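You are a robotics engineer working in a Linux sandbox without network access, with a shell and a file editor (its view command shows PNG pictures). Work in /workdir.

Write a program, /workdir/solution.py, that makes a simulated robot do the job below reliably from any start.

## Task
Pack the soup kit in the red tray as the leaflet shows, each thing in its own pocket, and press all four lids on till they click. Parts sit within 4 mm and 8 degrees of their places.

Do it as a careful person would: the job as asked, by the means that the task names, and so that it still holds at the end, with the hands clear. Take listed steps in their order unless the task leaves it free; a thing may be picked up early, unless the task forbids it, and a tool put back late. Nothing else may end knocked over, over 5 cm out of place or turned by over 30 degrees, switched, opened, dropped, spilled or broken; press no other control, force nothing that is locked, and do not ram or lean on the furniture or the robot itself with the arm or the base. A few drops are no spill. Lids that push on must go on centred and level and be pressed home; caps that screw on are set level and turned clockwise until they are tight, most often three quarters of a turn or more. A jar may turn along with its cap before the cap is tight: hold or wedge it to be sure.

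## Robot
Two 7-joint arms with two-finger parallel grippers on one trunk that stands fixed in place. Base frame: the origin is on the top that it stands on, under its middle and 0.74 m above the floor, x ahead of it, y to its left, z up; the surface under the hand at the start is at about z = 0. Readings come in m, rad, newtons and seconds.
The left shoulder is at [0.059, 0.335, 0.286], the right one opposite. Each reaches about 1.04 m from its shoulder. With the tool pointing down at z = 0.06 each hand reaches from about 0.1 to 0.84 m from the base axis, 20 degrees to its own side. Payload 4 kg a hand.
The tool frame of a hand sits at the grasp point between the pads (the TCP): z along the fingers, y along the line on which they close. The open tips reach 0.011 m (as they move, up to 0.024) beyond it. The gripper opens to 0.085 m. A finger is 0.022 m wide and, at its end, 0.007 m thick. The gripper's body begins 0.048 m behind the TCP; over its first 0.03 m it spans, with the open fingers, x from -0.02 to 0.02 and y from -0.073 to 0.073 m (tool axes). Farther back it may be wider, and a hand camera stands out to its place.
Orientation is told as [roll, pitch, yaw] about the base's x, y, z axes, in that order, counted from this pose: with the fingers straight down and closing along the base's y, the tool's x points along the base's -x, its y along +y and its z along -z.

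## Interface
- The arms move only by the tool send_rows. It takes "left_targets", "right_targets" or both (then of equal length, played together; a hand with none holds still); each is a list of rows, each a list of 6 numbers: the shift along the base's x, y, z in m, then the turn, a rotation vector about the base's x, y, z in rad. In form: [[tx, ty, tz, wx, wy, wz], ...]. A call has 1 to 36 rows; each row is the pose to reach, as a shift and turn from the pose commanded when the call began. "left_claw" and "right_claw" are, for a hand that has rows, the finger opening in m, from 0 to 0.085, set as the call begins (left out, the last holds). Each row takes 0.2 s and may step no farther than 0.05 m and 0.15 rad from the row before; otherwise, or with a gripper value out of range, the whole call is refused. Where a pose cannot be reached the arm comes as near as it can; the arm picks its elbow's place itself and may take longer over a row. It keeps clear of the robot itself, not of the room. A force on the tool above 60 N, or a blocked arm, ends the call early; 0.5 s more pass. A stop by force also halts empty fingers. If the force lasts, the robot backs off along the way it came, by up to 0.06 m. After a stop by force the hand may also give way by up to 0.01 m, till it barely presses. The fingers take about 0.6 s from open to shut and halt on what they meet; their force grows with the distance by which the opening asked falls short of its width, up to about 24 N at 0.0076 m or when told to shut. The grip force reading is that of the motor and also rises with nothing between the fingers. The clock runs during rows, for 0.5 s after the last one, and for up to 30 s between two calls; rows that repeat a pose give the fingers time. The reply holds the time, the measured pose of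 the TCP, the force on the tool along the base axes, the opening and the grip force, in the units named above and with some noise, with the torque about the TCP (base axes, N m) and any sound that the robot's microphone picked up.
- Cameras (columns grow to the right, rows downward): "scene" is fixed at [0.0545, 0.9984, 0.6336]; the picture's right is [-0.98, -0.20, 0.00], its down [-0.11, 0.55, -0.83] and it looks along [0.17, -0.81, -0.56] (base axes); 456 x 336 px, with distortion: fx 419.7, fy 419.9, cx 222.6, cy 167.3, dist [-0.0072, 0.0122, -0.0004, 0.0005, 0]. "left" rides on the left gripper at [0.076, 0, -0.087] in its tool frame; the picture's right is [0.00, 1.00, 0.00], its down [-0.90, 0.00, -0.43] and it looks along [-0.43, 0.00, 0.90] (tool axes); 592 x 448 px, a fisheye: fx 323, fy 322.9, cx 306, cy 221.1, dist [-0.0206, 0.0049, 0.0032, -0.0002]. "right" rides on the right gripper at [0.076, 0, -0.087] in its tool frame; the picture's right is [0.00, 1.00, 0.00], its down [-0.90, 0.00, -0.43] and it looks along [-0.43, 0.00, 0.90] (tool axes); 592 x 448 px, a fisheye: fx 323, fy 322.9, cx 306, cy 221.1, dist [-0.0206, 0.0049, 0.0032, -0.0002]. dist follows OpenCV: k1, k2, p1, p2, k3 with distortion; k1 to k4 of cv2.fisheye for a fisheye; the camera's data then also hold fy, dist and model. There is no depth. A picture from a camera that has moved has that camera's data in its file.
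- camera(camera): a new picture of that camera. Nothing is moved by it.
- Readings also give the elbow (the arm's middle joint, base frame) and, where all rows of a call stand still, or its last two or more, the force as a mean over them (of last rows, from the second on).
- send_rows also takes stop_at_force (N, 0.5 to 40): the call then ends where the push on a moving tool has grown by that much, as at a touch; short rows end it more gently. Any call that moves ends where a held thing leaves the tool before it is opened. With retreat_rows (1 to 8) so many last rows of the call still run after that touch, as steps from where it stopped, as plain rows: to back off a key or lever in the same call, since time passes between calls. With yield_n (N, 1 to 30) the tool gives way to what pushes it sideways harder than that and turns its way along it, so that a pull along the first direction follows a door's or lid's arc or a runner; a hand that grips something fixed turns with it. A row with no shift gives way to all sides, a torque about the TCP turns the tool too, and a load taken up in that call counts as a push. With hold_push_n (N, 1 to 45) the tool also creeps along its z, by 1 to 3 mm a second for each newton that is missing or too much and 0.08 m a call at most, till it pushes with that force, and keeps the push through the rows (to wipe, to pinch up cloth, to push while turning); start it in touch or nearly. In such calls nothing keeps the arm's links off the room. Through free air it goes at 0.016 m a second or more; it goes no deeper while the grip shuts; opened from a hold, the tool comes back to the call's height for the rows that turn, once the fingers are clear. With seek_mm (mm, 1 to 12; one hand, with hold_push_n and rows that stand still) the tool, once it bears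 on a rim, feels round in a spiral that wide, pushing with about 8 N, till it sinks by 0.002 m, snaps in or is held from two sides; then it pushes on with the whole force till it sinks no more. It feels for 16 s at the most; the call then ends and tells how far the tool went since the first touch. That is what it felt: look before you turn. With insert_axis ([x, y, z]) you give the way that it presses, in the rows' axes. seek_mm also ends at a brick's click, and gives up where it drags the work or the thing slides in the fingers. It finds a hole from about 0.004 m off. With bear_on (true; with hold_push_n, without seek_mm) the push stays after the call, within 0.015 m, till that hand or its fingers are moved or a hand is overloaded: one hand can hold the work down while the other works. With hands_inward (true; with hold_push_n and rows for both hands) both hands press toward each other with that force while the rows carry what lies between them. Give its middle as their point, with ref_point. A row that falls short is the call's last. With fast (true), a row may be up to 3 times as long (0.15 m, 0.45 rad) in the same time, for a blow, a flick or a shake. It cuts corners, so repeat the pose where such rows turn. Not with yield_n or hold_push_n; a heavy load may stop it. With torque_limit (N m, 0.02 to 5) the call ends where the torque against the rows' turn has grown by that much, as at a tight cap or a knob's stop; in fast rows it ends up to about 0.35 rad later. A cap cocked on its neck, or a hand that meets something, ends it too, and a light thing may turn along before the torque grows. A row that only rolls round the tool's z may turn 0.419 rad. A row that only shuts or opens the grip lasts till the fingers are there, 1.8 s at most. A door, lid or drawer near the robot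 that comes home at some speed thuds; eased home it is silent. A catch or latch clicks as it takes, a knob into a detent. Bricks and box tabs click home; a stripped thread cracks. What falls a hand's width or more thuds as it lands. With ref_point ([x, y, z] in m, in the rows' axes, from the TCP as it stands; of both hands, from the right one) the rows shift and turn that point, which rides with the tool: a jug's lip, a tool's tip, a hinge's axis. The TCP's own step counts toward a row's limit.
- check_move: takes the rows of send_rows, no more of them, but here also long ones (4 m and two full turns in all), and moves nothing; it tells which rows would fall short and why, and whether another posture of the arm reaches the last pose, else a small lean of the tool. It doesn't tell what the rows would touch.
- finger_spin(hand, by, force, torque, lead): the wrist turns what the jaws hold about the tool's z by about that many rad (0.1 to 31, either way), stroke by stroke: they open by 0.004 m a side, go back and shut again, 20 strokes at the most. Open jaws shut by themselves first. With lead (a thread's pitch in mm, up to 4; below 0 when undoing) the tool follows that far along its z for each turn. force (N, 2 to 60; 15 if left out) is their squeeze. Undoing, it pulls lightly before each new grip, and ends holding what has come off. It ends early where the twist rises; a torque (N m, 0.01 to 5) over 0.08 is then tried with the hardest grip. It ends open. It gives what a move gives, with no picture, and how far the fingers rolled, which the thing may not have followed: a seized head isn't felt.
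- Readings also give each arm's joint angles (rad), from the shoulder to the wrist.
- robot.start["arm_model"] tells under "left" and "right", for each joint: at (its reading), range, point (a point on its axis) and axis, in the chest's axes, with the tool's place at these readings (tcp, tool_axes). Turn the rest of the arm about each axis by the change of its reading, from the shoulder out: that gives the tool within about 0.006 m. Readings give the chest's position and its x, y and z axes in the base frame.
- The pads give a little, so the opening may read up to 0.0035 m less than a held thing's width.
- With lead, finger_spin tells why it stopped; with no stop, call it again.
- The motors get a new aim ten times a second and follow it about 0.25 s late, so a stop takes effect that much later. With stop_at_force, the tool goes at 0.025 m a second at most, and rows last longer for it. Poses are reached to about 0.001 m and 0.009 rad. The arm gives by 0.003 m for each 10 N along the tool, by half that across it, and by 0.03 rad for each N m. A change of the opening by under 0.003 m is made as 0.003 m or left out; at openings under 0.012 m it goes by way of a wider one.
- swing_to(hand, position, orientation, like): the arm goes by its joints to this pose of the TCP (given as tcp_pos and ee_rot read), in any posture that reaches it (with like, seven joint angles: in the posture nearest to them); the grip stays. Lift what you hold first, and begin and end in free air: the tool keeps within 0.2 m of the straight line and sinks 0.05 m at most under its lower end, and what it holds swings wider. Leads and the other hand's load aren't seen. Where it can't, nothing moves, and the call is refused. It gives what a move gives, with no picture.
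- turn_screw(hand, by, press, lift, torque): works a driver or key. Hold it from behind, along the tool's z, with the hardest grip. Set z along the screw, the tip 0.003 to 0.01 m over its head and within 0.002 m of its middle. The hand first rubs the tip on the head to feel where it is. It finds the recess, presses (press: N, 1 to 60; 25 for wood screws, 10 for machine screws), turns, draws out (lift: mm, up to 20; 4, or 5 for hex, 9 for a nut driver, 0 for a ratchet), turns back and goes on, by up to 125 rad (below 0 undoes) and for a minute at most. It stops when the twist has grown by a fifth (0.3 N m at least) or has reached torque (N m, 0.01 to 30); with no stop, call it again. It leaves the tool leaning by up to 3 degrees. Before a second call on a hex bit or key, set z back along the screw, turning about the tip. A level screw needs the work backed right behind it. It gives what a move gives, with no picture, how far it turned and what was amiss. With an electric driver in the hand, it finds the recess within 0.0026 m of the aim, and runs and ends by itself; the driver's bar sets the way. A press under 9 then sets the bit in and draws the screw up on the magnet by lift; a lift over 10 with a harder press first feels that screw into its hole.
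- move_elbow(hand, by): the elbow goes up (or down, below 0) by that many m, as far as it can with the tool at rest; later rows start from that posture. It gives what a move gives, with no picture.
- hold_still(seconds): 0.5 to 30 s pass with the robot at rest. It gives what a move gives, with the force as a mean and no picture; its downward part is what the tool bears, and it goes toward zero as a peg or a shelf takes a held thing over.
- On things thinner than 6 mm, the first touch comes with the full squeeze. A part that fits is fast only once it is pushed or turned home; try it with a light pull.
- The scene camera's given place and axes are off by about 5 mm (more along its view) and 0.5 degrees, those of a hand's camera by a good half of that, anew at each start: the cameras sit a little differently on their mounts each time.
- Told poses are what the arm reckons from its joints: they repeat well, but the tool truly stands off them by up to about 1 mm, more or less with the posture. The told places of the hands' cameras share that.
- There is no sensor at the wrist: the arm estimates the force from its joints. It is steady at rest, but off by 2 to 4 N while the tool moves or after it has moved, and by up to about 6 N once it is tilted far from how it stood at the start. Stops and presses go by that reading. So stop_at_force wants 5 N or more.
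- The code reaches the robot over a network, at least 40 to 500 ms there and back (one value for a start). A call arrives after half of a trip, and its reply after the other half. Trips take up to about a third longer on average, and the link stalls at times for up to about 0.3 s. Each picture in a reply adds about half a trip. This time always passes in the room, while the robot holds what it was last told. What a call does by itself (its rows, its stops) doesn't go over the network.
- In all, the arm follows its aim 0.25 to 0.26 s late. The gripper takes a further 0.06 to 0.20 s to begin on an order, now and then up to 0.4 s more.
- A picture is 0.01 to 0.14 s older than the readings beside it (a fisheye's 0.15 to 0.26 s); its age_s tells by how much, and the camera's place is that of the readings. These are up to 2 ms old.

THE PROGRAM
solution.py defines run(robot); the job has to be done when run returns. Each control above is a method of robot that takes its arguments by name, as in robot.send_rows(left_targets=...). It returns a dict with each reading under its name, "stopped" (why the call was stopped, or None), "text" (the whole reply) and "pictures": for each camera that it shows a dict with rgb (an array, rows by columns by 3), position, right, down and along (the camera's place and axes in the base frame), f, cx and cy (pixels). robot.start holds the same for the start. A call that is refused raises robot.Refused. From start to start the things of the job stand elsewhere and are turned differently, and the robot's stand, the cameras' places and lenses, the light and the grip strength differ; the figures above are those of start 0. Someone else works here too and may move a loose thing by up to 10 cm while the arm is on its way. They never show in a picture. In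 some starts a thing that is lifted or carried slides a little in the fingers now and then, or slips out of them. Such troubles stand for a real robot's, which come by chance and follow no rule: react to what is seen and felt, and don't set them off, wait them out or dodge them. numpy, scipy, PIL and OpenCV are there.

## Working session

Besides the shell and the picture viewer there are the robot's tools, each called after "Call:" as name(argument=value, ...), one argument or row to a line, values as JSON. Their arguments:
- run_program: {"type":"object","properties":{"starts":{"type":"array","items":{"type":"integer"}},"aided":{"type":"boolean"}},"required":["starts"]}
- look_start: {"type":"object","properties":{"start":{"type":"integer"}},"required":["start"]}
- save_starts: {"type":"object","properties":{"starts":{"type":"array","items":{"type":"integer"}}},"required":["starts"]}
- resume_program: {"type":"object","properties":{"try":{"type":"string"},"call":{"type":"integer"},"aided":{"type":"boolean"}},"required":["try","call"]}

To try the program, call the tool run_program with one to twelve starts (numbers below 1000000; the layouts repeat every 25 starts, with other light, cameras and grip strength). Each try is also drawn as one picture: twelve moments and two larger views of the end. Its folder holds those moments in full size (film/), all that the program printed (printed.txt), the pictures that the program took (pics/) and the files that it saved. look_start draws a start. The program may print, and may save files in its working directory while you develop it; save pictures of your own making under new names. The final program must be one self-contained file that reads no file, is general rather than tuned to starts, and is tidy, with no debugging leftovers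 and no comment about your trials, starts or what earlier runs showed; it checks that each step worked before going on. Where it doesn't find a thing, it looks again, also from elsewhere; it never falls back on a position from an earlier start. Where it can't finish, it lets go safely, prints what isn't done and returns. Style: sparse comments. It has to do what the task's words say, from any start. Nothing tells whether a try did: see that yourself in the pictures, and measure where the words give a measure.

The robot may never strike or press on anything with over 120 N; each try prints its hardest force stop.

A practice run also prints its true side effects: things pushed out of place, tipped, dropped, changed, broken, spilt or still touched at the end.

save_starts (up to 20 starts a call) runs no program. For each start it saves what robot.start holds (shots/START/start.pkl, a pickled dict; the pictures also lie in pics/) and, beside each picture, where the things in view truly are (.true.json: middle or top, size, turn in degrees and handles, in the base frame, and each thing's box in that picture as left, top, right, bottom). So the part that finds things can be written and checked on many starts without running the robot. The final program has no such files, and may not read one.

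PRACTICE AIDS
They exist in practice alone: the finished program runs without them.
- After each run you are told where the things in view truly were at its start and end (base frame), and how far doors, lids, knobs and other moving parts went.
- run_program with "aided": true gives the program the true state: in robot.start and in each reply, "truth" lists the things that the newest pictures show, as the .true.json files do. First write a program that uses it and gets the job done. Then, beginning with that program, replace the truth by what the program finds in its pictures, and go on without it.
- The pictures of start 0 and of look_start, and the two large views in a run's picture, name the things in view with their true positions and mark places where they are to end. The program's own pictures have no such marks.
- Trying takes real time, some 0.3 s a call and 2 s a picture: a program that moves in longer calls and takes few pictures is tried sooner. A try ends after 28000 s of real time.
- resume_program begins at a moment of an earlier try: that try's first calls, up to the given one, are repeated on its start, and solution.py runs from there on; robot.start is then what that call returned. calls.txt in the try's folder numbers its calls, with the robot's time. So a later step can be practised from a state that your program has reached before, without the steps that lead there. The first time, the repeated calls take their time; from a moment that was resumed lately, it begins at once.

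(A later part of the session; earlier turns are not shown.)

```bash
cd /workdir; cat src/e_plan.py
```

```text
# ---------------------------------------------------------------- planning

CARRY = 0.062
SPINS = np.arange(24) * PI / 12


@dataclass(eq=False)
class Grasp:
    """How a thing is held: its middle in the tool frame, and the tool's axes in its own frame."""
    hand: Hand
    kind: Kind
    offset: np.ndarray
    axes: np.ndarray

    def tool(self, pos, frame):
        axes = frame @ self.axes
        return pos - axes @ self.offset, axes

    def points(self):
        """Corners of the held thing in the tool frame."""
        if self.kind is HANDLE:
            return self.offset + (box_points(-COVER_HALF, COVER_HALF, 0.06) - 0.016 * UP) @ self.axes
        return self.offset + self.kind.corners @ self.axes


def angle_between(a, b):
    return np.arccos(np.clip((np.einsum("...ij,...ij", a, b) - 1) / 2, -1, 1))


def slant(axes):
    return np.arccos(np.clip(-axes[..., 2, 2], -1, 1))


def squeeze(kind):
    """The opening to ask for, and the one to expect."""
    return (kind.width - 0.005,) * 2 if kind.soft else (0.0, kind.width)


def spread(kind, tight):
    return kind.width + (0.012 if not tight or kind is HANDLE else 0.004 if kind.form == "round" and not kind.soft else 0.003)


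def alike(thing):
    """All the frames of a thing that can't be told from its own."""
    kind = thing.kind
    if kind.form != "box":
        return yawed(np.arctan2(thing.axes[1, 2], thing.axes[0, 2]) * (thing.tilt > 0.01)) @ pitched(thing.tilt) @ yawed(SPINS)
    frames = thing.axes @ yawed(SPINS[::12 if kind is HANDLE else 6])
    return np.vstack([frames, frames @ pitched(PI)]) if kind is TOFU else frames


def pose_cost(world, hand, pos, axes, finger_points, without=None):
    """Zero for an easy pose, more as the joints or the room get tight, infinite if it can't be taken."""
    tips = pos + finger_points @ axes.T
    if world.height_of(tips) < 0.001:
        return np.inf
    slack = hand.slack(pos, axes)
    gap = world.room_round(tips, without)
    inside = world.in_tray(tips[tips[:, 2].argmin()]) > 0
    if slack < 0.04 or gap < (0.0003 if inside else -0.003):
        return np.inf
    body = pos + BODY @ axes.T
    room = min(world.height_of(body), world.room_round(body), world.to_fixtures(np.vstack([tips[::3], body])).min())
    if room < 0.004:
        return np.inf
    wanted = 0.003 if inside else 0.006
    return 6 * max(0.2 - slack, 0) + 800 * max(wanted - gap, 0) + 1500 * max(0.001 - gap, 0) + 150 * max(0.025 - room, 0)


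def cheapest(options, rate, bound=np.inf):
    """The (cost, option) with the least sum of its own first entry and its rating, or (inf, None)."""
    best = np.inf, None
    for option in sorted(options, key=lambda option: option[0]):
        if option[0] >= min(best[0], bound):
            break
        cost = option[0] + rate(*option[1:])
        if cost < min(best[0], bound):
            best = cost, option[1:]
    return best


def seat_options(world, index):
    """(cost, middle, frame) of the ways to hold a thing as it is let go in its pocket."""
    seat = world.seats[index]
    kind = seat.kind
    if kind.form == "ball":
        inward = unit(np.sign(np.r_[world.tray[:2] - seat.pos[:2], 0]))
        # Where the fingers find no room beside it, a ball is let go just over its pocket.
        return [(600 * shift + 200 * rise, seat.pos + shift * inward + rise * UP, frame)
                for rise in (0, 0.026) for shift in (0, 0.001, 0.002) for frame in yawed(SPINS)]
    frames = [frame for frame in alike(seat) if frame[2, 2] > 0]
    options = [(0, seat.pos, frame) for frame in frames]
    if kind is TOFU:  # rolled away from a wall, the outer finger clears it
        for roll in (0.24, -0.24, 0.32, -0.32):
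            for frame in frames @ turn([roll, 0, 0]):
                rise = kind.half[0] * np.sin(abs(roll))
                options.append((4 * abs(roll), seat.pos + kind.half[2] * (frame[:, 2] - UP) + rise * UP, frame))
    return options


def spare_options(world, thing):
    """Ways to set a thing down on the mat; one that stands on its head is first laid on its side."""
    kind = thing.kind
    frames = yawed(SPINS)
    if kind is DUMPLING and thing.tilt > 2.2:
        frames = np.vstack([frames @ pitched(PI / 2), frames @ pitched(-PI / 2)])
    height = MAT_TOP - np.min(kind.corners @ frames[0][2])
    return [(0.5 * rank, np.r_[spot[:2], height], frame) for rank, spot in enumerate(world.free_spots(thing)) for frame in frames]


def plan_put(world, grasp, options, like, without=None, bound=np.inf):
    """(cost, (TCP, axes)) of the best way to let go, lifted as far as the fingertips need."""
    kind = grasp.kind
    points = fingers(squeeze(kind)[1], spread(kind, True))
    lowest = 0.0 if kind in SEAT_HEIGHT else 0.001
    poses = []
    for cost, middle, frame in options:
        pos, axes = grasp.tool(middle, frame)
        floor = POCKET_TOP if world.in_tray(middle) > 0 else MAT_TOP
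        lift = max(lowest, floor + 0.0012 - pos[2] - np.min(points @ axes[2]))
        if lift < 0.006:
            cost += 200 * (lift - lowest) + 3 * slant(axes) ** 2 + 0.25 * angle_between(axes, like)
            poses.append((cost, pos + lift * UP, axes))
    return cheapest(poses, lambda pos, axes: pose_cost(world, grasp.hand, pos, axes, points, without), bound)


def plan_transfer(world, hands, thing, options, pitches, failed):
    """(cost, grasp, TCP and axes for the pick) of the best way to take a thing to one of the options."""
    kind, frames = thing.kind, alike(thing)
    points = fingers(squeeze(kind)[1], spread(kind, world.in_tray(thing.pos) > 0))
    styles = [(2 * rank + 0.7 * k + 0.04 * side ** 2 * (1 + 2 * kind.soft) + 0.001 * abs(pitch), hand, depth, side, pitch)
              for rank, hand in zip((0, 0.25), hands) for k, depth in enumerate(kind.depths)
              for side in (0, 3, -3, 6, -6) for pitch in pitches]
    best = np.inf, None, None
    for prior, hand, depth, side, pitch in sorted(styles, key=lambda style: style[0]):
        offset = np.array([side / 1000, 0, tip_reach(squeeze(kind)[1]) - depth / 1000])
        grasp = Grasp(hand, kind, offset, tool_axes(0, np.radians(pitch)))
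        places, turns = grasp.tool(thing.pos, frames)
        costs = prior + 5 * slant(turns) ** 2 + 3 * abs(turns[:, 2, 1]) + 0.25 * angle_between(turns, hand.axes)
        costs += sum(1.5 * (angle_between(turns, axes) < 0.4) for who, axes in failed if who is hand)
        picks = [pick for pick in zip(costs, places, turns) if slant(pick[2]) < 0.96]
        cost, pick = cheapest(picks, lambda pos, axes: pose_cost(world, hand, pos, axes, points, thing), best[0])
        if pick:
            cost += plan_put(world, grasp, options, pick[1], thing, best[0] - cost)[0]
            if cost < best[0]:
                best = cost, grasp, pick
    return best


def plan_look(world, hand, target, toward, like, load):
    """A pose whose camera sees the target from near the given direction, with the tool turned like the given one."""
    points = np.vstack([fingers(float(hand.opening)), load])
    yaws = yawed(heading(like @ DOWN_TOOL) + SPINS)
    options = []
    for pitch in (0,) if len(load) else (0, 0.3, -0.3, 0.6, -0.6):
        for axes in yaws @ tool_axes(0, pitch):
            bottom = np.min(np.vstack([points, BODY]) @ axes[2]) - CAMERA_AT @ axes[2]
            for off in (0, 0.2, 0.42):
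                back = axes @ [np.sin(off), 0, -np.cos(off)]
                for more in (0, 0.05):
                    distance = max(0.17, (CARRY - bottom - target[2]) / back[2]) + more
                    cost = 6 * length(back - toward) + abs(pitch) + 0.8 * angle_between(axes, like) + 20 * more
                    options.append((cost, target + distance * back - axes @ CAMERA_AT, axes))
    pose = cheapest(options, lambda pos, axes: pose_cost(world, hand, pos, axes, points))[1]
    if pose is None:
        raise Trouble("no place to look from")
    return pose


def plan_route(world, hand, pos, axes, load):
    """Poses that lead up, across and down: straight, or turning in the free lane down the table's middle."""
    points = np.vstack([fingers(float(hand.opening))[::4], load])

    def ways_out(pos, axes):
        top = np.r_[pos[:2], max(pos[2], CARRY - np.min(np.vstack([points, BODY]) @ axes[2]))]
        lane = np.r_[np.clip(pos[0], 0.33, 0.40), top[1:]]
        home = np.r_[lane[0], hand.side * max(hand.side * pos[1], -0.18), top[2]]
        return [[(p, axes) for p in way] for way in ([top], [top, lane], [top, home])]

    def rate(route):
        legs = [hand.way(a, b, 0.04, 0.3) for a, b in zip(route, route[1:])]
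        costs = [min(pose_cost(world, hand, *pose, points), 50) for leg in legs for pose in zip(*leg)]
        return max(costs[:-1], default=0)

    routes = [out + back[::-1] for out in ways_out(hand.pos, hand.axes) for back in ways_out(pos, axes)]
    options = [(0.1 * len(route) + 2 * length(np.diff([p for p, _ in route], axis=0)).sum(), route) for route in routes]
    return cheapest(options, rate)[1][0] + [(pos, axes)]
```

```bash
cd /workdir; cat src/f_job.py; cat tmp/dbg.py
```

```text
# ---------------------------------------------------------------- the job

# Camera place, quarter turns and pitch of the pictures that cover the table.
SURVEY = {"right": [((0.40, -0.20), 3), ((0.24, -0.12), 3), ((0.24, 0.14), 3), ((0.36, 0.22), 1), ((0.22, 0.06), 1), ((0.25, -0.18), 1)],
          "left": [((0.36, 0.28), 3), ((0.33, 0.50), 3), ((0.46, 0.50), 1), ((0.33, 0.42), 1)]}
PARKED = {"left": (np.array([0.33, 0.54, 0.30]), tool_axes(-PI / 2, 0.1)), "right": (np.array([0.40, -0.40, 0.30]), tool_axes(PI))}
NOTHING = np.zeros((0, 3))
LIMIT = 3


class Packer:
    def __init__(self, robot):
        self.robot = robot
        self.left, self.right = Hand(robot, "left"), Hand(robot, "right")
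        self.hand = self.left
        self.world, self.held, self.packed = None, None, set()
        self.failed = []

    # moving

    def hands(self):
        return [self.hand, self.left if self.hand is self.right else self.right]

    def load(self):
        return self.held.points() if self.held else NOTHING

    def travel(self, pos, axes):
        hand = self.hand
        for stop in plan_route(self.world, hand, pos, axes, self.load()):
            if length(stop[0] - hand.pos) > 0.002 or angle_between(stop[1], hand.axes) > 0.02:
                hand.move(*stop, step=0.02 if self.held else 0.035)
                hand.raise_elbow()
        if length(pos - hand.pos) > 0.003:
            hand.move(pos, axes)
        if length(pos - hand.pos) > 0.006:
            raise Trouble("the arm falls short of its aim")

    def use(self, hand):
        if hand is not self.hand:
            self.travel(*PARKED[self.hand.name])
            self.hand = hand

    def above(self, pos, axes, along=UP):
        """The pose drawn back till hand and load clear the tray's rim."""
        points = np.vstack([fingers(float(self.hand.opening)), self.load()])
        return pos + along * max(CARRY - pos[2] - np.min(points @ axes[2]), 0.025) / along[2]

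    # looking

    def look_at(self, target, toward=UP, like=None):
        like = self.hand.axes if like is None else like
        self.travel(*plan_look(self.world, self.hand, target, toward, like, self.load()))
        return self.hand.look()

    def overview(self, hand, shift):
        views = []
        for xy, quarters in SURVEY[hand.name]:
            axes = tool_axes(-quarters * PI / 2, 0.25)
            hand.swing(np.r_[xy, 0.32] + shift - axes @ CAMERA_AT, axes)
            views.append(hand.look())
        return views

    def calibrate(self, hand, tray):
        """Finds how the camera sits on the hand from pictures of the tray all round."""
        views = []
        for k in range(4):
            axes = tool_axes(-PI / 2 * (k + (hand is self.left)))
            for back, side, z in ((0.06, 0.0, 0.19), (0.12, 0.08 * (-1) ** k, 0.30)):
                pos = np.r_[min(tray[0], 0.39), tray[1], z] + axes @ ([back, side, 0] - CAMERA_AT)
                hand.swing(pos, axes)
                views.append(hand.look())
        if not hand.mount.any() and fit_tray(views, tray, calibrate=True) is None:
            raise Trouble("the tray was lost from sight")
        return views

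    def survey(self, shift):
        """Looks over the whole table with both hands and finds everything afresh."""
        if self.world:
            self.travel(*PARKED[self.hand.name])
        for hand in (self.left, self.right):
            hand.grip(0.085)
        self.left.swing(*PARKED["left"])
        views, tray = [self.left.look()], None
        for hand in (self.right, self.left):
            self.hand = hand
            if hand is self.right:
                views += self.overview(hand, shift)
                tray = find_tray(views)
                if tray is None and self.world:
                    tray = self.world.tray
                if tray is None:
                    raise Trouble("the tray is not in sight")
            if hand is self.right or not hand.mount.any():
                views += self.calibrate(hand, tray)
            if hand is self.left:
                views += self.overview(hand, shift)
            else:
                hand.swing(*PARKED[hand.name])
        for view in views:
            view.mount(view.hand.mount)
        tray = fit_tray(views[1:], tray)
        if tray is None:
            raise Trouble("the tray is not in sight")
        world = World(views, tray, self.packed)
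        world.loose = world.find_handle(views, AREA)
        world.loose += world.detect(views, AREA, [POCKETS[index][0] for index in self.missing()[:-1]])
        self.world = world

    def missing(self):
        return [index for index in range(len(POCKETS)) if index not in self.packed]

    def track_tray(self, views):
        tray = fit_tray(views, self.world.tray)
        if tray is None:
            raise Trouble("the tray has moved")
        self.world.set_tray(tray)

    def locate(self, thing, like):
        """Measures a loose thing from straight above, and from the sides if it may not lie flat."""
        world = self.world
        views = [self.look_at(thing.pos, like=like)]
        if thing.kind is HANDLE:
            found = world.judge(thing, views, (3, 3, 0, 0, 0, 3))
        else:
            uneven = thing.tilt > 0.1 or np.ptp(world.ground(thing.pos + ring(12) * 0.028)) > 0.005
            if uneven and thing.kind.form != "ball" or world.in_tray(thing.pos) > 0:
                out = thing.axes[:, 2]
                sides = ring(4 if thing.tilt > 0.8 else 2) @ yawed(np.arctan2(out[1], out[0])).T
                views += [self.look_at(thing.pos, unit(UP + 0.75 * side)) for side in sides]
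            found = world.identify(thing.kind, thing.pos, views)
        if found.score < 0.25:
            raise Trouble(f"the {thing.kind.name} is not where it was")
        thing.pos, thing.axes, thing.score = found.pos, found.axes, found.score

    def inspect(self, index):
        world = self.world
        inward = unit(np.r_[world.tray[:2] - world.seats[index].pos[:2], 0])
        views = [self.look_at(world.seats[index].pos, toward) for toward in (UP, unit(UP + 0.45 * inward))]
        self.track_tray(views)
        self.check_pocket(index, views, 0.0032)

    def inspect_all(self):
        world = self.world
        views = [self.look_at(placed(np.array([x, y, 0.03]), world.tray)) for x in (-0.035, 0.035) for y in (-0.05, 0.05)]
        self.track_tray(views)
        for index in sorted(self.packed)[3:]:
            self.check_pocket(index, world.best_views(views, world.seats[index].pos, 3), 0.004)

    def check_pocket(self, index, views, tolerance):
        """Counts the pocket as packed, or a thing that sits badly in it as loose again."""
        world, seat = self.world, self.world.seats[index]
        kind = seat.kind
        lean, spin = 5 * (kind.form != "ball"), 3 * (kind is TOFU)
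        flat = fit(seat, views, (2, 2, 0, 0, 0, spin))
        free = fit(flat, views, (1.5, 1.5, 3, lean, lean, spin))
        off = length(flat.pos - seat.pos)
        self.packed.discard(index)
        if free.score - 0.6 * colour_miss(free, views) < 0.3:
            raise Trouble(f"the {kind.name} is not in its pocket")
        if free.score > flat.score + 0.1:
            world.loose.append(free)
        elif off > 0.005 or off > tolerance and plan_transfer(world, self.hands(), flat, seat_options(world, index), [0], [])[1]:
            world.loose.append(flat)
        else:
            self.packed.add(index)

    def check_hold(self, view):
        hand, grasp = self.hand, self.held
        expected = Thing(grasp.kind, hand.pos + hand.axes @ grasp.offset, hand.axes @ grasp.axes.T)
        seen = fit(expected, [view], (0, 0, 3, 0, 0, 0))
        if seen.score < 0.28:
            raise Trouble(f"the {grasp.kind.name} is not where it was in the fingers")
        if length(seen.pos - expected.pos) > 0.0042:
            grasp.offset = (seen.pos - hand.pos) @ hand.axes
            raise Trouble(f"the {grasp.kind.name} has slid in the fingers")

    # handling

    def plan(self, thing, index, hands):
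        """A grasp that takes the thing to its pocket, or else one that stands it upright on the mat first."""
        world, kind = self.world, thing.kind
        if thing.tilt < 0.1:
            cost, grasp, pick = plan_transfer(world, hands, thing, seat_options(world, index), [0], self.failed)
            if grasp and pose_cost(world, grasp.hand, *pick, fingers(kind.width), thing) < 3:
                return grasp, pick, True
        pitches = [0, 12, -12, 24, -24, 34, -34, 45, -45] + [56, -56, 135, -135] * kind.soft
        cost, grasp, pick = plan_transfer(world, hands, thing, spare_options(world, thing), pitches, self.failed)
        if grasp is None:
            raise Trouble(f"the {kind.name} is out of reach")
        return grasp, pick, False

    def pick(self, thing, grasp, pos, axes):
        world, hand, kind = self.world, self.hand, thing.kind
        back = unit(UP - axes[2, 1] * axes[:, 1])
        hand.grip(spread(kind, world.in_tray(thing.pos) > 0))
        hover = self.above(pos, axes, back)
        self.travel(hover, axes)
        hand.settle(hover, axes)
        seen = fit(thing, [hand.look()], (2, 2, 0, 0, 0, 0))
        if seen.score < 0.2 or length(seen.pos - thing.pos) > 0.005:
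            raise Trouble(f"the {kind.name} has moved")
        if not hand.lower(pos, axes):
            raise Trouble(f"something is in the way at the {kind.name}")
        hand.settle(pos, axes, 0.001)
        ask, expected = squeeze(kind)
        if kind.soft:
            hand.grip(kind.width + 0.002)
            if hand.opening > kind.width + 0.003:
                raise Trouble(f"the {kind.name} lies askew in the fingers")
        hand.grip(ask)
        if abs(hand.opening - expected) > 0.004:
            raise Trouble(f"the {kind.name} was missed")
        world.loose.remove(thing)
        self.held = replace(grasp, offset=(thing.pos - hand.pos) @ hand.axes * [1, 0, 1])
        hand.move(self.above(pos, axes), axes, step=0.008)

    def bring(self, options, like=None):
        """Carries the held thing over the best of the options and returns the pose for letting go."""
        pose = plan_put(self.world, self.held, options, self.hand.axes)[1]
        if pose is None:
            raise Trouble(f"there is no room to set the {self.held.kind.name} down")
        hover = self.above(*pose)
        self.travel(hover, pose[1])
        self.hand.settle(hover, pose[1])
        return pose

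    def let_go(self):
        hand, kind = self.hand, self.held.kind
        self.held = None
        hand.grip(spread(kind, True))
        hand.move(self.above(hand.pos, hand.axes, unit(UP - hand.axes[2, 1] * hand.axes[:, 1])), step=0.005)

    def set_aside(self, thing):
        hand, grasp = self.hand, self.held
        options = [(0, thing.pos, thing.axes @ spin) for spin in yawed(SPINS[::12])] if thing.kind is HANDLE else spare_options(self.world, thing)
        pos, axes = self.bring(options)
        hand.lower(pos, axes)
        self.world.loose.append(Thing(thing.kind, pos + axes @ grasp.offset, axes @ grasp.axes.T))
        self.let_go()

    def aim(self, index):
        """Measures the held thing's place again, with the hand turned as it will be there."""
        world = self.world
        pose = plan_put(world, self.held, seat_options(world, index), self.hand.axes)[1]
        if pose is None:
            raise Trouble(f"there is no room for the {self.held.kind.name}")
        seat = world.seats[index]
        target = seat.pos if seat.kind is POT_LID else np.r_[(seat.pos[:2] + world.tray[:2]) / 2, 0.03]
        view = self.look_at(target, like=pose[1])
        self.check_hold(view)
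        if seat.kind is not POT_LID:
            self.track_tray([view])
            return seat_options(world, index)
        pot = world.seats[index - 3]
        found = fit(pot, [view], (2, 2, 0, 0, 0, 0))
        if found.score < 0.3:
            raise Trouble("the pot has moved")
        return [(cost, pos + found.pos - pot.pos, frame) for cost, pos, frame in seat_options(world, index)]

    def put_in(self, index):
        hand = self.hand
        pos, axes = self.bring(self.aim(index))
        entry = pos + 0.010 * UP
        if hand.lower(entry, axes):
            hand.settle(entry, axes)
        hand.lower(pos, axes, 0.0015)
        if hand.pos[2] - pos[2] > 0.005:
            raise Trouble(f"the {self.held.kind.name} does not go into its pocket")
        self.let_go()
        self.inspect(index)

    def press_on(self, index):
        """Feels for the place where the lid sinks over the rim, and presses there till it clicks."""
        hand = self.hand
        pos, axes = self.bring(self.aim(index))
        hand.clicked, touches = False, []
        reach = 0.0022 if self.held.kind is HANDLE else 0.0014
        for offset in np.vstack([[0, 0, 0], ring(6)[[0, 3, 1, 4, 2, 5]] @ axes.T * reach, [0, 0, 0]]):
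            at = pos + offset
            entry = at + UP * (max(touches, default=0.003) + 0.007)
            if not touches:
                hand.lower(entry, axes)
            hand.move(hand.pos * [1, 1, 0] + UP * entry[2], axes)
            hand.settle(entry, axes, 0.0004)
            hand.lower(at + 0.003 * UP, axes, 0.001)
            touches.append(hand.pos[2] - pos[2])
            if touches[-1] < max(0.0048, max(touches) - 0.0025):
                for push in np.arange(0.003, 0.0085, 0.001):
                    if hand.clicked or hand.force[2] > 28:
                        break
                    hand.move(np.r_[at[:2], hand.pos[2] - push], axes, step=0.002)
            if hand.clicked:
                self.packed.add(index)
                return self.let_go()
        raise Trouble(f"the {self.held.kind.name} does not go on")

    def transfer(self, index):
        world, kind = self.world, POCKETS[index][0]
        if not world.of(kind):
            raise Trouble(f"no {kind.name} is in sight")
        thing = self.taken = min(world.of(kind), key=lambda thing: length(thing.pos[:2] - world.tray[:2]))
        grasp, pick, direct = self.plan(thing, index, self.hands())
        self.use(grasp.hand)
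        self.hand.grip(spread(kind, False))
        self.locate(thing, pick[1])
        grasp, pick, direct = self.plan(thing, index, [self.hand])
        self.failed.append((self.hand, pick[1]))
        self.pick(thing, grasp, *pick)
        if not direct:
            self.set_aside(thing)
        elif kind in SEAT_HEIGHT:
            self.press_on(index)
        else:
            self.put_in(index)
        self.failed.clear()

    def recover(self):
        """Sets down what is still held and draws the hand back."""
        hand = self.hand
        if self.held and hand.opening > self.held.kind.width - 0.008:
            try:
                self.set_aside(self.taken)
            except Trouble as trouble:
                print("Trouble:", trouble)
        self.held = None
        if self.world:
            if hand.pos[2] < 0.085:
                hand.grip(min(hand.opening + 0.005, 0.085))
            hand.move(self.above(hand.pos, hand.axes), step=0.008)

    def work(self):
        known, troubles = False, 0
        for _ in range(80):
            if not self.missing() or troubles > LIMIT:
                break
            try:
                if not known:
                    self.recover()
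                    self.survey(0.03 * min(troubles, 1) * ring(5)[2 * troubles % 5] * [0.5, 1, 0])
                    known = True
                if len(self.missing()) == 1 and not self.world.of(HANDLE)[0].pos[2] > 0.05:
                    self.inspect_all()
                self.transfer(self.missing()[0])
            except (Trouble, self.robot.Refused) as trouble:
                print("Trouble:", trouble)
                known, troubles = False, troubles + 1
        self.recover()
        if self.world:
            self.travel(*PARKED[self.hand.name])


def run(robot):
    packer = Packer(robot)
    packer.work()
    missing = [POCKETS[index][0].name for index in packer.missing()]
    print("Not done: " + ", ".join(missing) if missing else "The kit is packed and all four lids have clicked.")
# ---- dev logging
import time as _time, traceback as _tb, pickle as _pk
_L = open("log.txt", "w")
_S = {"t": 0, "n": 0, "truth": {}, "depth": 0}
np.set_printoptions(precision=1, suppress=True, linewidth=200)
def _log(*a):
    print("%4d %6.1f" % (_S["n"], _S["t"]), " " * _S["depth"], *a, file=_L, flush=True)
def _fmt(x):
    if isinstance(x, Thing): return "<%s %s tilt %.0f yaw %.0f s%.2f>" % (x.kind.name, x.pos * 1000, np.degrees(x.tilt), np.degrees(heading(x.axes)), x.score)
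    if isinstance(x, Grasp): return "<%s off %s pitch %.0f>" % (x.hand.name, x.offset * 1000, np.degrees(slant(x.axes)))
    if isinstance(x, Hand): return x.name
    if isinstance(x, View): return "view"
    if isinstance(x, np.ndarray) and x.shape == (3, 3): return "ax(yaw %.0f slant %.0f)" % (np.degrees(heading(x @ DOWN_TOOL)), np.degrees(slant(x)))
    if isinstance(x, np.ndarray): return str(x * 1000) if x.size < 8 else "arr"
    if isinstance(x, (list, tuple)): return "[" + ", ".join(map(_fmt, x[:4])) + ("..." if len(x) > 4 else "") + "]"
    if isinstance(x, float): return "%.4f" % x
    return str(x)
def _wrap(owner, name, after=None):
    f = owner[name] if isinstance(owner, dict) else getattr(owner, name)
    def g(*a, **k):
        args = a if isinstance(owner, dict) else a[1:]
        if not after: _log(name, *map(_fmt, args))
        _S["depth"] += 1; c = _time.process_time()
        try: r = f(*a, **k)
        finally: _S["depth"] -= 1
        if after: _log(name, after(r, *a), "cpu %.1f" % (_time.process_time() - c) if _time.process_time() - c > 2 else "")
        return r
    owner.__setitem__(name, g) if isinstance(owner, dict) else setattr(owner, name, g)
def _state(h): return "at %s %s F %s open %.1f" % (h.pos * 1000, _fmt(h.axes), h.force, h.opening * 1000)
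for _n in "survey transfer pick set_aside put_in press_on let_go inspect inspect_all recover use".split():
    _wrap(Packer, _n)
for _n in "plan bring".split():
    _wrap(Packer, _n, lambda r, *a: _fmt(r))
_wrap(Packer, "locate", lambda r, s, t, *a: _fmt(t) + _true(t))
_wrap(Packer, "track_tray", lambda r, s, *a: "%.1f %.1f %.2f" % (s.world.tray[0] * 1000, s.world.tray[1] * 1000, np.degrees(s.world.tray[2])))
_wrap(Hand, "lower", lambda r, s, p, *a: "%s to %s %s" % (r, p * 1000, _state(s)))
_wrap(Hand, "grip", lambda r, s, o: "%.1f -> %s" % (o * 1000, _state(s)))
_wrap(Hand, "settle", lambda r, s, p, *a: "err %s" % ((s.pos - p) * 1000))
_fit0 = fit
def fit(thing, views, *a, **k):
    r = _fit0(thing, views, *a, **k)
    import sys
    who = sys._getframe(1).f_code.co_name
    if who not in ("judge", "find_mat"): _log("fit in", who, _fmt(r), "moved", (r.pos - thing.pos) * 1000, "colour %.2f" % colour_miss(r, views), _true(r))
    return r
def _true(t):
    T = [(length(np.array(p) - t.pos), n, p) for n, p in _S["truth"].values()]
    if not T: return ""
    d, n, p = min(T)
    return " | true %s %s" % (n, (np.array(p) - t.pos) * 1000) if d < 0.03 else ""
_detect0 = World.detect
def _detect(self, *a):
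    r = _detect0(self, *a)
    _log("  found", len(self.loose + r), "of", len(a[2]) + 1, " ".join("%s(%d,%d,%d)%s%.2f" % ("".join(w[:2] for w in t.kind.name.split()), *t.pos * 1000, "t%d " % np.degrees(t.tilt) if t.tilt > .05 else "", t.score) for t in self.loose + r))
    import pickle
    pickle.dump(dict(tray=self.tray, mat=self.mat, cloth=self.cloth, packed=self.packed, leaf=(self.leaflet.pos, self.leaflet.axes), loose=[(t.kind.name, t.pos, t.axes) for t in self.loose + r]), open("world%d.pkl" % _S["n"], "wb"))
    return r
World.detect = _detect
class _Robot:
    def __init__(s, r): s.r = r; s.start = r.start; s.Refused = r.Refused
    def __getattr__(s, name):
        def call(**k):
            _S["n"] += 1
            try: rep = getattr(s.r, name)(**k)
            except s.Refused as e:
                _log("REFUSED", name, e); raise
            _S["t"] = rep.get("t", _S["t"])
            if rep.get("truth") and name == "camera":
                _S["all"] = [{k: o.get(k) for k in ("name", "centre", "yaw", "tilt")} for o in rep["truth"]]
                _S["truth"] = {i: (o["name"], o.get("centre")) for i, o in enumerate(rep["truth"]) if isinstance(o, dict) and (o.get("centre"))}
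            g = _P[0].held if _P else None
            if g and rep.get("truth") and name == "send_rows":
                n_ = g.hand.name; ax = Rotation.from_euler("xyz", rep[n_ + "_ee_rot"]).as_matrix() @ DOWN_TOOL
                c = np.array(rep[n_ + "_tcp_pos"]) + ax @ g.offset
                o = min(rep["truth"], key=lambda o: length(np.array(o["centre"]) - c)); d = (np.array(o["centre"]) - c) @ ax * 1000
                if length(d) < 20 and length(d - _S.get("slide", 0 * d)) > 2: _log("SLIDE", o["name"], d, "tilt", o["tilt"]); _S["slide"] = d
            if not g: _S.pop("slide", None)
            if rep.get("stopped") and "as much as was asked" not in rep["stopped"]: _log("STOPPED", rep["stopped"])
            if rep.get("heard"): _log("HEARD", rep["heard"])
            extra = [l for l in rep["text"].splitlines() if l.strip() and not l.startswith(("t:", "left_", "right_", "chest")) and "joints allow" not in l]
            if extra and name not in ("camera", "move_elbow"): print(_S["n"], name, extra, file=_X, flush=True)
            return rep
        return call
_X = open("texts.txt", "w")
import json as _json
_V = open("views.jsonl", "w")
_look0 = Hand.look
def _look(h):
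    v = _look0(h)
    print(_json.dumps(dict(n=_S["n"], hand=h.name, pos=h.pos.tolist(), axes=h.axes.tolist(), opening=float(h.opening), gain=h.gain.tolist(), mount=h.mount.tolist(), truth=_S.get("all"),
          held=_P[0].held and [_P[0].held.kind.name, _P[0].held.offset.tolist(), _P[0].held.axes.tolist()])), file=_V, flush=True)
    g = _P[0].held
    if g and _S["truth"]:
        c = h.pos + h.axes @ g.offset
        d, n, p = min((length(np.array(p) - c), n, p) for n, p in _S["truth"].values())
        if d < 0.02: _log("held", n, "true offset in tool", (np.array(p) - c) @ h.axes * 1000, "open %.1f" % (h.opening * 1000))
    return v
Hand.look = _look
_P = []
_init0 = Packer.__init__
def _init(s, r): _init0(s, r); _P.append(s)
Packer.__init__ = _init
_print0 = print
_run0 = run
def run(robot):
    globals()["print"] = lambda *a, **k: _print0(*a, **k) if "file" in k else (_print0(_S["n"], *a), _log("PRINT", *a))
    try: _run0(_Robot(robot))
    except Exception:
        _log(_tb.format_exc()); _print0(_tb.format_exc()[-600:])
    _print0("calls", _S["n"], "t", _S["t"], "cpu %.0f" % _time.process_time())
```

Call:
run_program(
  starts=[1,2,3,6,7,9,10,21],
  aided=true,
)

```text
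start 1: the program ran to its end; ended at 2074 s after 994 calls; force stops 0; side effects: none; picture: runs/029_start1/film.png
truly, at the start (base frame, m): black soup ball middle [0.223, 0.283, 0.023], turned -129.0 degrees; black soup ball middle [0.147, 0.288, 0.013], turned -58.0 degrees; black soup ball middle [0.156, 0.461, 0.013], turned 84.0 degrees; white fish ball middle [0.311, 0.334, 0.023], turned -89.0 degrees; white fish ball middle [0.312, 0.407, 0.023], turned -78.0 degrees; white fish ball middle [0.31, 0.479, 0.023], turned -83.0 degrees; fried tofu piece middle [0.391, 0.331, 0.022], turned -115.0 degrees; fried tofu piece middle [0.455, 0.472, 0.022], turned -27.0 degrees; dumpling middle [0.48, 0.366, 0.024], turned -164.0 degrees; dumpling middle [0.458, 0.422, 0.024], turned 5.0 degrees; small lime middle [0.328, 0.566, 0.013], turned 56.0 degrees; braised quail egg middle [0.55, 0.453, 0.011], turned 51.0 degrees; white seasoning pot middle [0.24, 0.209, 0.023], turned -136.0 degrees; yellow seasoning pot middle [0.161, 0.104, 0.013], turned 84.0 degrees; blue seasoning pot middle [0.15, 0.383, 0.013], turned -151.0 degrees; pot lid middle [0.252, -0.064, 0.015], turned 73.0 degrees
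truly, at the end (base frame, m): black soup ball middle [0.366, 0.256, 0.026], turned -50.0 degrees; black soup ball middle [0.365, 0.212, 0.026], turned 5.0 degrees; black soup ball middle [0.366, 0.172, 0.026], turned 114.0 degrees; white fish ball middle [0.323, 0.256, 0.026], turned -134.0 degrees; white fish ball middle [0.325, 0.214, 0.026], turned 115.0 degrees; white fish ball middle [0.323, 0.171, 0.026], turned -100.0 degrees; fried tofu piece middle [0.327, 0.089, 0.025], turned 180.0 degrees; fried tofu piece middle [0.327, 0.129, 0.025], turned 0.0 degrees; dumpling middle [0.372, 0.087, 0.027], turned 164.0 degrees; dumpling middle [0.372, 0.13, 0.027], turned -27.0 degrees; small lime middle [0.415, 0.085, 0.026], turned 103.0 degrees; braised quail egg middle [0.449, 0.087, 0.025], turned -15.0 degrees; white seasoning pot middle [0.432, 0.246, 0.026], turned -91.0 degrees; yellow seasoning pot middle [0.431, 0.186, 0.026], turned 54.0 degrees; blue seasoning pot middle [0.432, 0.13, 0.026], turned 178.0 degrees; pot lid middle [0.432, 0.246, 0.037], turned 118.0 degrees
313 Trouble: the pot lid was missed
747 Trouble: stopped in row 5 (left hand): the held thing left the tool; the commanded pose is now the measured one
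et(index, world.best_views(views, world.seats[index].pos, 3), 0.004)
    ~~~~~~~~~~~~~~~~~^^^^^^^^^^^^^^^^^^^^^^^^^^^^^^^^^^^^^^^^^^^^^^^^^^^^^^^^^^^^^^^^^^
  File "solution.py", line 1128, in check_pocket
    flat = fit(seat, views, (2, 2, 0, 0, 0, spin))
  File "solution.py", line 1373, in fit
    r = _fit0(thing, views, *a, **k)
  File "solution.py", line 522, in fit
    return Thing(thing.kind, pos[0], axes[0], edge_match(thing.kind, pos, axes, views)[0])
                                              ~~~~~~~~~~~~~~~~~~~~~~~~~~~~~~~~~~~~~~~~^^^
IndexError: invalid index to scalar variable.

calls 994 t 2073.7 cpu 194

start 2: the program did not end by itself; ended at 177 s after 84 calls; force stops 0; side effects: none; picture: runs/029_start2/film.png
truly, at the start (base frame, m): black soup ball middle [0.241, 0.297, 0.023], turned -178.0 degrees; black soup ball middle [0.229, 0.407, 0.023], turned -93.0 degrees; black soup ball middle [0.23, 0.482, 0.023], turned -78.0 degrees; white fish ball middle [0.14, 0.251, 0.013], turned -62.0 degrees; white fish ball middle [0.312, 0.407, 0.023], turned -78.0 degrees; white fish ball middle [0.139, 0.367, 0.013], turned 59.0 degrees; fried tofu piece middle [0.42, 0.342, 0.022], turned -81.0 degrees; fried tofu piece middle [0.421, 0.458, 0.022], turned 1.0 degrees; dumpling middle [0.358, 0.358, 0.024], turned -28.0 degrees; dumpling middle [0.486, 0.427, 0.024], turned -129.0 degrees; small lime middle [0.368, 0.499, 0.023], turned -15.0 degrees; braised quail egg middle [0.487, 0.498, 0.022], turned -144.0 degrees; white seasoning pot middle [0.232, 0.17, 0.023], turned -90.0 degrees; yellow seasoning pot middle [0.179, 0.098, 0.018], turned 44.0 degrees; blue seasoning pot middle [0.138, 0.451, 0.013], turned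 123.0 degrees; pot lid middle [0.278, -0.056, 0.015], turned -152.0 degrees
truly, at the end (base frame, m): black soup ball middle [0.241, 0.297, 0.023], turned -178.0 degrees; black soup ball middle [0.229, 0.407, 0.023], turned -93.0 degrees; black soup ball middle [0.23, 0.482, 0.023], turned -78.0 degrees; white fish ball middle [0.14, 0.251, 0.013], turned -62.0 degrees; white fish ball middle [0.312, 0.407, 0.023], turned -78.0 degrees; white fish ball middle [0.139, 0.367, 0.013], turned 59.0 degrees; fried tofu piece middle [0.42, 0.342, 0.022], turned -81.0 degrees; fried tofu piece middle [0.421, 0.458, 0.022], turned 1.0 degrees; dumpling middle [0.358, 0.358, 0.024], turned -28.0 degrees; dumpling middle [0.486, 0.427, 0.024], turned -129.0 degrees; small lime middle [0.368, 0.499, 0.023], turned -15.0 degrees; braised quail egg middle [0.487, 0.498, 0.022], turned -144.0 degrees; white seasoning pot middle [0.232, 0.17, 0.023], turned -90.0 degrees; yellow seasoning pot middle [0.179, 0.098, 0.018], turned 44.0 degrees; blue seasoning pot middle [0.138, 0.451, 0.013], turned 123.0 degrees; pot lid middle [0.278, -0.056, 0.015], turned -152.0 degrees

start 3: the program ran to its end; ended at 1932 s after 1029 calls; force stops 0; side effects: kt dumpling1 broken; picture: runs/029_start3/film.png
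truly, at the start (base frame, m): black soup ball middle [0.205, 0.211, 0.023], turned -104.0 degrees; black soup ball middle [0.142, 0.425, 0.013], turned 98.0 degrees; black soup ball middle [0.229, 0.482, 0.023], turned -78.0 degrees; white fish ball middle [0.311, 0.335, 0.023], turned -89.0 degrees; white fish ball middle [0.312, 0.408, 0.023], turned -78.0 degrees; white fish ball middle [0.147, 0.494, 0.013], turned -128.0 degrees; fried tofu piece middle [0.453, 0.38, 0.022], turned -21.0 degrees; fried tofu piece middle [0.39, 0.505, 0.022], turned 31.0 degrees; dumpling middle [0.495, 0.32, 0.024], turned -2.0 degrees; dumpling middle [0.443, 0.553, 0.014], turned -179.0 degrees; small lime middle [0.316, 0.556, 0.013], turned -11.0 degrees; braised quail egg middle [0.471, 0.458, 0.022], turned 139.0 degrees; white seasoning pot middle [0.147, 0.225, 0.013], turned 152.0 degrees; yellow seasoning pot middle [0.194, -0.07, 0.023], turned -138.0 degrees; blue seasoning pot middle [0.141, 0.293, 0.013], turned -98.0 degrees; pot lid middle [0.2, 0.002, 0.015], turned 19.0 degrees
truly, at the end (base frame, m): black soup ball middle [0.365, 0.257, 0.026], turned -164.0 degrees; black soup ball middle [0.366, 0.171, 0.026], turned 81.0 degrees; black soup ball middle [0.363, 0.214, 0.026], turned -125.0 degrees; white fish ball middle [0.323, 0.256, 0.026], turned -134.0 degrees; white fish ball middle [0.322, 0.214, 0.026], turned 12.0 degrees; white fish ball middle [0.323, 0.173, 0.026], turned -66.0 degrees; fried tofu piece middle [0.325, 0.089, 0.025], turned -90.0 degrees; fried tofu piece middle [0.324, 0.13, 0.025], turned 0.0 degrees; dumpling middle [0.37, 0.086, 0.027], turned -133.0 degrees; dumpling middle [0.442, 0.552, 0.014], turned -179.0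 degrees; small lime middle [0.316, 0.556, 0.013], turned -11.0 degrees; braised quail egg middle [0.471, 0.458, 0.022], turned 139.0 degrees; white seasoning pot middle [0.431, 0.247, 0.026], turned 107.0 degrees; yellow seasoning pot middle [0.43, 0.187, 0.026], turned -136.0 degrees; blue seasoning pot middle [0.431, 0.129, 0.026], turned -69.0 degrees; pot lid middle [0.431, 0.247, 0.037], turned -115.0 degrees
768 Trouble: stopped in row 5 (left hand): the held thing left the tool; the commanded pose is now the measured one
854 Trouble: the dumpling is not where it was
940 Trouble: the dumpling is not where it was
1026 Trouble: the dumpling is not where it was
1029 Not done: dumpling, lime, egg, tray lid
calls 1029 t 1931.6 cpu 184

start 6: the program ran to its end; ended at 1803 s after 883 calls; force stops 0; side effects: none; picture: runs/029_start6/film.png
truly, at the start (base frame, m): black soup ball middle [0.252, 0.386, 0.023], turned 146.0 degrees; black soup ball middle [0.152, 0.345, 0.013], turned 57.0 degrees; black soup ball middle [0.23, 0.482, 0.023], turned -78.0 degrees; white fish ball middle [0.311, 0.334, 0.023], turned -89.0 degrees; white fish ball middle [0.312, 0.407, 0.023], turned -78.0 degrees; white fish ball middle [0.31, 0.479, 0.023], turned -83.0 degrees; fried tofu piece middle [0.391, 0.331, 0.022], turned -115.0 degrees; fried tofu piece middle [0.418, 0.486, 0.022], turned -111.0 degrees; dumpling middle [0.473, 0.33, 0.024], turned -91.0 degrees; dumpling middle [0.419, 0.396, 0.024], turned 16.0 degrees; small lime middle [0.375, 0.54, 0.013], turned 75.0 degrees; braised quail egg middle [0.561, 0.527, 0.012], turned -168.0 degrees; white seasoning pot middle [0.167, 0.421, 0.013], turned -54.0 degrees; yellow seasoning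 pot middle [0.172, 0.165, 0.013], turned 88.0 degrees; blue seasoning pot middle [0.232, 0.322, 0.023], turned -106.0 degrees; pot lid middle [0.178, -0.025, 0.011], turned 116.0 degrees
truly, at the end (base frame, m): black soup ball middle [0.364, 0.256, 0.026], turned -143.0 degrees; black soup ball middle [0.366, 0.213, 0.026], turned 50.0 degrees; black soup ball middle [0.364, 0.172, 0.026], turned -127.0 degrees; white fish ball middle [0.323, 0.256, 0.026], turned -134.0 degrees; white fish ball middle [0.323, 0.215, 0.026], turned 161.0 degrees; white fish ball middle [0.322, 0.171, 0.026], turned -53.0 degrees; fried tofu piece middle [0.326, 0.087, 0.025], turned -180.0 degrees; fried tofu piece middle [0.326, 0.13, 0.025], turned -90.0 degrees; dumpling middle [0.372, 0.087, 0.027], turned -76.0 degrees; dumpling middle [0.371, 0.13, 0.027], turned -15.0 degrees; small lime middle [0.414, 0.085, 0.026], turned 60.0 degrees; braised quail egg middle [0.451, 0.088, 0.026], turned -91.0 degrees; white seasoning pot middle [0.431, 0.247, 0.026], turned -68.0 degrees; yellow seasoning pot middle [0.43, 0.188, 0.026], turned 58.0 degrees; blue seasoning pot middle [0.432, 0.13, 0.026], turned -120.0 degrees; pot lid middle [0.43, 0.188, 0.037], turned 76.0 degrees
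et(index, world.best_views(views, world.seats[index].pos, 3), 0.004)
    ~~~~~~~~~~~~~~~~~^^^^^^^^^^^^^^^^^^^^^^^^^^^^^^^^^^^^^^^^^^^^^^^^^^^^^^^^^^^^^^^^^^
  File "solution.py", line 1128, in check_pocket
    flat = fit(seat, views, (2, 2, 0, 0, 0, spin))
  File "solution.py", line 1373, in fit
    r = _fit0(thing, views, *a, **k)
  File "solution.py", line 522, in fit
    return Thing(thing.kind, pos[0], axes[0], edge_match(thing.kind, pos, axes, views)[0])
                                              ~~~~~~~~~~~~~~~~~~~~~~~~~~~~~~~~~~~~~~~~^^^
IndexError: invalid index to scalar variable.

calls 883 t 1802.0 cpu 122

start 7: the program ran to its end; ended at 1970 s after 868 calls; force stops 0; side effects: kt tofu0 broken; picture: runs/029_start7/film.png
truly, at the start (base frame, m): black soup ball middle [0.278, 0.422, 0.023], turned 177.0 degrees; black soup ball middle [0.155, 0.411, 0.013], turned 171.0 degrees; black soup ball middle [0.229, 0.482, 0.023], turned -78.0 degrees; white fish ball middle [0.311, 0.335, 0.023], turned -89.0 degrees; white fish ball middle [0.157, 0.336, 0.013], turned 140.0 degrees; white fish ball middle [0.145, 0.509, 0.013], turned -124.0 degrees; fried tofu piece middle [0.391, 0.331, 0.022], turned -115.0 degrees; fried tofu piece middle [0.391, 0.404, 0.022], turned -99.0 degrees; dumpling middle [0.485, 0.346, 0.024], turned -136.0 degrees; dumpling middle [0.469, 0.406, 0.024], turned -80.0 degrees; small lime middle [0.368, 0.457, 0.023], turned 163.0 degrees; braised quail egg middle [0.474, 0.583, 0.012], turned -22.0 degrees; white seasoning pot middle [0.156, 0.25, 0.013], turned 72.0 degrees; yellow seasoning pot middle [0.139, 0.152, 0.013], turned 43.0 degrees; blue seasoning pot middle [0.229, 0.172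, 0.023], turned 43.0 degrees; pot lid middle [0.134, 0.014, 0.005], turned -100.0 degrees
truly, at the end (base frame, m): black soup ball middle [0.365, 0.258, 0.026], turned -105.0 degrees; black soup ball middle [0.364, 0.214, 0.026], turned 150.0 degrees; black soup ball middle [0.364, 0.173, 0.026], turned -127.0 degrees; white fish ball middle [0.323, 0.256, 0.026], turned -134.0 degrees; white fish ball middle [0.325, 0.215, 0.026], turned 158.0 degrees; white fish ball middle [0.323, 0.172, 0.026], turned 87.0 degrees; fried tofu piece middle [0.369, 0.337, 0.022], turned -90.0 degrees; fried tofu piece middle [0.391, 0.404, 0.022], turned -99.0 degrees; dumpling middle [0.485, 0.346, 0.024], turned -136.0 degrees; dumpling middle [0.469, 0.406, 0.024], turned -80.0 degrees; small lime middle [0.368, 0.457, 0.023], turned 163.0 degrees; braised quail egg middle [0.474, 0.583, 0.012], turned -22.0 degrees; white seasoning pot middle [0.431, 0.247, 0.026], turned 29.0 degrees; yellow seasoning pot middle [0.43, 0.188, 0.026], turned 13.0 degrees; blue seasoning pot middle [0.431, 0.132, 0.026], turned 73.0 degrees; pot lid middle [0.431, 0.247, 0.037], turned -100.0 degrees
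156 Trouble: the blue pot has moved
706 Trouble: stopped in row 5 (left hand): the held thing left the tool; the commanded pose is now the measured one
784 Trouble: the tofu is not where it was in the fingers
865 Trouble: stopped in row 5 (left hand): the held thing left the tool; the commanded pose is now the measured one
868 Not done: tofu, tofu, dumpling, dumpling, lime, egg, tray lid
calls 868 t 1969.8 cpu 201

start 9: the program ran to its end; ended at 1944 s after 1046 calls; force stops 0; side effects: kt lime broken; picture: runs/029_start9/film.png
truly, at the start (base frame, m): black soup ball middle [0.262, 0.171, 0.023], turned 116.0 degrees; black soup ball middle [0.162, 0.33, 0.013], turned -155.0 degrees; black soup ball middle [0.23, 0.482, 0.023], turned -78.0 degrees; white fish ball middle [0.311, 0.334, 0.023], turned -89.0 degrees; white fish ball middle [0.312, 0.407, 0.023], turned -78.0 degrees; white fish ball middle [0.134, 0.493, 0.013], turned 24.0 degrees; fried tofu piece middle [0.391, 0.331, 0.022], turned -115.0 degrees; fried tofu piece middle [0.484, 0.516, 0.022], turned 97.0 degrees; dumpling middle [0.49, 0.323, 0.024], turned -74.0 degrees; dumpling middle [0.403, 0.41, 0.024], turned 77.0 degrees; small lime middle [0.348, 0.592, 0.013], turned -175.0 degrees; braised quail egg middle [0.574, 0.419, 0.012], turned -97.0 degrees; white seasoning pot middle [0.171, 0.419, 0.013], turned 71.0 degrees; yellow seasoning pot middle [0.213, 0.064, 0.023], turned 125.0 degrees; blue seasoning pot middle [0.183, 0.264, 0.02], turned -49.0 degrees; pot lid middle [0.216, -0.019, 0.015], turned 178.0 degrees
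truly, at the end (base frame, m): black soup ball middle [0.366, 0.258, 0.026], turned 56.0 degrees; black soup ball middle [0.366, 0.214, 0.026], turned -113.0 degrees; black soup ball middle [0.365, 0.173, 0.026], turned -126.0 degrees; white fish ball middle [0.322, 0.258, 0.026], turned -134.0 degrees; white fish ball middle [0.325, 0.216, 0.026], turned 116.0 degrees; white fish ball middle [0.323, 0.172, 0.026], turned -113.0 degrees; fried tofu piece middle [0.327, 0.09, 0.025], turned -180.0 degrees; fried tofu piece middle [0.327, 0.131, 0.025], turned -180.0 degrees; dumpling middle [0.372, 0.09, 0.027], turned 151.0 degrees; dumpling middle [0.372, 0.131, 0.027], turned 47.0 degrees; small lime middle [0.348, 0.598, 0.013], turned -176.0 degrees; braised quail egg middle [0.574, 0.419, 0.012], turned -97.0 degrees; white seasoning pot middle [0.432, 0.247, 0.026], turned 70.0 degrees; yellow seasoning pot middle [0.431, 0.188, 0.026], turned 126.0 degrees; blue seasoning pot middle [0.432, 0.131, 0.026], turned 164.0 degrees; pot lid middle [0.432, 0.247, 0.037], turned -168.0 degrees
810 Trouble: the lime was missed
888 Trouble: the lime was missed
964 Trouble: the lime was missed
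1041 Trouble: the lime was missed
1046 Not done: lime, egg, tray lid
calls 1046 t 1944.2 cpu 170

start 10: the program did not end by itself; ended at 158 s after 84 calls; force stops 0; side effects: none; picture: runs/029_start10/film.png
truly, at the start (base frame, m): black soup ball middle [0.168, 0.345, 0.013], turned 65.0 degrees; black soup ball middle [0.229, 0.407, 0.023], turned -93.0 degrees; black soup ball middle [0.229, 0.482, 0.023], turned -78.0 degrees; white fish ball middle [0.146, 0.449, 0.013], turned -43.0 degrees; white fish ball middle [0.312, 0.408, 0.023], turned -78.0 degrees; white fish ball middle [0.31, 0.479, 0.023], turned -83.0 degrees; fried tofu piece middle [0.394, 0.353, 0.022], turned 153.0 degrees; fried tofu piece middle [0.391, 0.404, 0.022], turned -99.0 degrees; dumpling middle [0.472, 0.33, 0.024], turned -91.0 degrees; dumpling middle [0.506, 0.401, 0.024], turned -10.0 degrees; small lime middle [0.161, 0.512, 0.013], turned -29.0 degrees; braised quail egg middle [0.561, 0.509, 0.011], turned -34.0 degrees; white seasoning pot middle [0.168, 0.244, 0.013], turned 62.0 degrees; yellow seasoning pot middle [0.171, 0.07, 0.013], turned 41.0 degrees; blue seasoning pot middle [0.227, 0.315, 0.023], turned -177.0 degrees; pot lid middle [0.188, -0.007, 0.013], turned -64.0 degrees
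truly, at the end (base frame, m): black soup ball middle [0.168, 0.345, 0.013], turned 65.0 degrees; black soup ball middle [0.229, 0.407, 0.023], turned -93.0 degrees; black soup ball middle [0.229, 0.482, 0.023], turned -78.0 degrees; white fish ball middle [0.146, 0.449, 0.013], turned -43.0 degrees; white fish ball middle [0.312, 0.408, 0.023], turned -78.0 degrees; white fish ball middle [0.31, 0.479, 0.023], turned -83.0 degrees; fried tofu piece middle [0.394, 0.353, 0.022], turned 153.0 degrees; fried tofu piece middle [0.391, 0.404, 0.022], turned -99.0 degrees; dumpling middle [0.472, 0.33, 0.024], turned -91.0 degrees; dumpling middle [0.506, 0.401, 0.024], turned -10.0 degrees; small lime middle [0.161, 0.512, 0.013], turned -29.0 degrees; braised quail egg middle [0.561, 0.509, 0.011], turned -34.0 degrees; white seasoning pot middle [0.168, 0.244, 0.013], turned 62.0 degrees; yellow seasoning pot middle [0.171, 0.07, 0.013], turned 41.0 degrees; blue seasoning pot middle [0.227, 0.315, 0.023], turned -177.0 degrees; pot lid middle [0.188, -0.007, 0.013], turned -64.0 degrees

start 21: the program ran to its end; ended at 1359 s after 714 calls; force stops 0; side effects: none; picture: runs/029_start21/film.png
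truly, at the start (base frame, m): black soup ball middle [0.258, 0.309, 0.023], turned -101.0 degrees; black soup ball middle [0.138, 0.475, 0.013], turned -84.0 degrees; black soup ball middle [0.155, 0.311, 0.013], turned -162.0 degrees; white fish ball middle [0.152, 0.182, 0.013], turned -178.0 degrees; white fish ball middle [0.312, 0.407, 0.023], turned -78.0 degrees; white fish ball middle [0.31, 0.479, 0.023], turned -83.0 degrees; fried tofu piece middle [0.391, 0.331, 0.022], turned -115.0 degrees; fried tofu piece middle [0.503, 0.534, 0.017], turned -98.0 degrees; dumpling middle [0.491, 0.328, 0.024], turned 131.0 degrees; dumpling middle [0.545, 0.464, 0.014], turned 101.0 degrees; small lime middle [0.313, 0.553, 0.013], turned 155.0 degrees; braised quail egg middle [0.438, 0.486, 0.022], turned -93.0 degrees; white seasoning pot middle [0.168, 0.249, 0.013], turned -75.0 degrees; yellow seasoning pot middle [0.179, -0.078, 0.018], turned 160.0 degrees; blue seasoning pot middle [0.146, 0.397, 0.013], turned 168.0 degrees; pot lid middle [0.119, 0.032, 0.005], turned 117.0 degrees
truly, at the end (base frame, m): black soup ball middle [0.258, 0.309, 0.023], turned -101.0 degrees; black soup ball middle [0.138, 0.475, 0.013], turned -84.0 degrees; black soup ball middle [0.155, 0.311, 0.013], turned -162.0 degrees; white fish ball middle [0.152, 0.182, 0.013], turned -178.0 degrees; white fish ball middle [0.312, 0.407, 0.023], turned -78.0 degrees; white fish ball middle [0.31, 0.479, 0.023], turned -83.0 degrees; fried tofu piece middle [0.391, 0.331, 0.022], turned -115.0 degrees; fried tofu piece middle [0.503, 0.534, 0.017], turned -98.0 degrees; dumpling middle [0.491, 0.328, 0.024], turned 131.0 degrees; dumpling middle [0.545, 0.464, 0.014],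 turned 101.0 degrees; small lime middle [0.313, 0.553, 0.013], turned 155.0 degrees; braised quail egg middle [0.438, 0.486, 0.022], turned -93.0 degrees; white seasoning pot middle [0.431, 0.248, 0.026], turned -45.0 degrees; yellow seasoning pot middle [0.43, 0.191, 0.026], turned 172.0 degrees; blue seasoning pot middle [0.432, 0.133, 0.026], turned -176.0 degrees; pot lid middle [0.241, 0.101, 0.015], turned 116.0 degrees
286 Trouble: the pot lid is not where it was in the fingers
421 Trouble: the pot lid does not go on
567 Trouble: the pot lid does not go on
704 Trouble: the pot lid does not go on
714 Not done: pot lid, pot lid, white ball, white ball, white ball, black ball, black ball, black ball, tofu, tofu, dumpling, dumpling, lime, egg, tray lid
calls 714 t 1358.5 cpu 226
```

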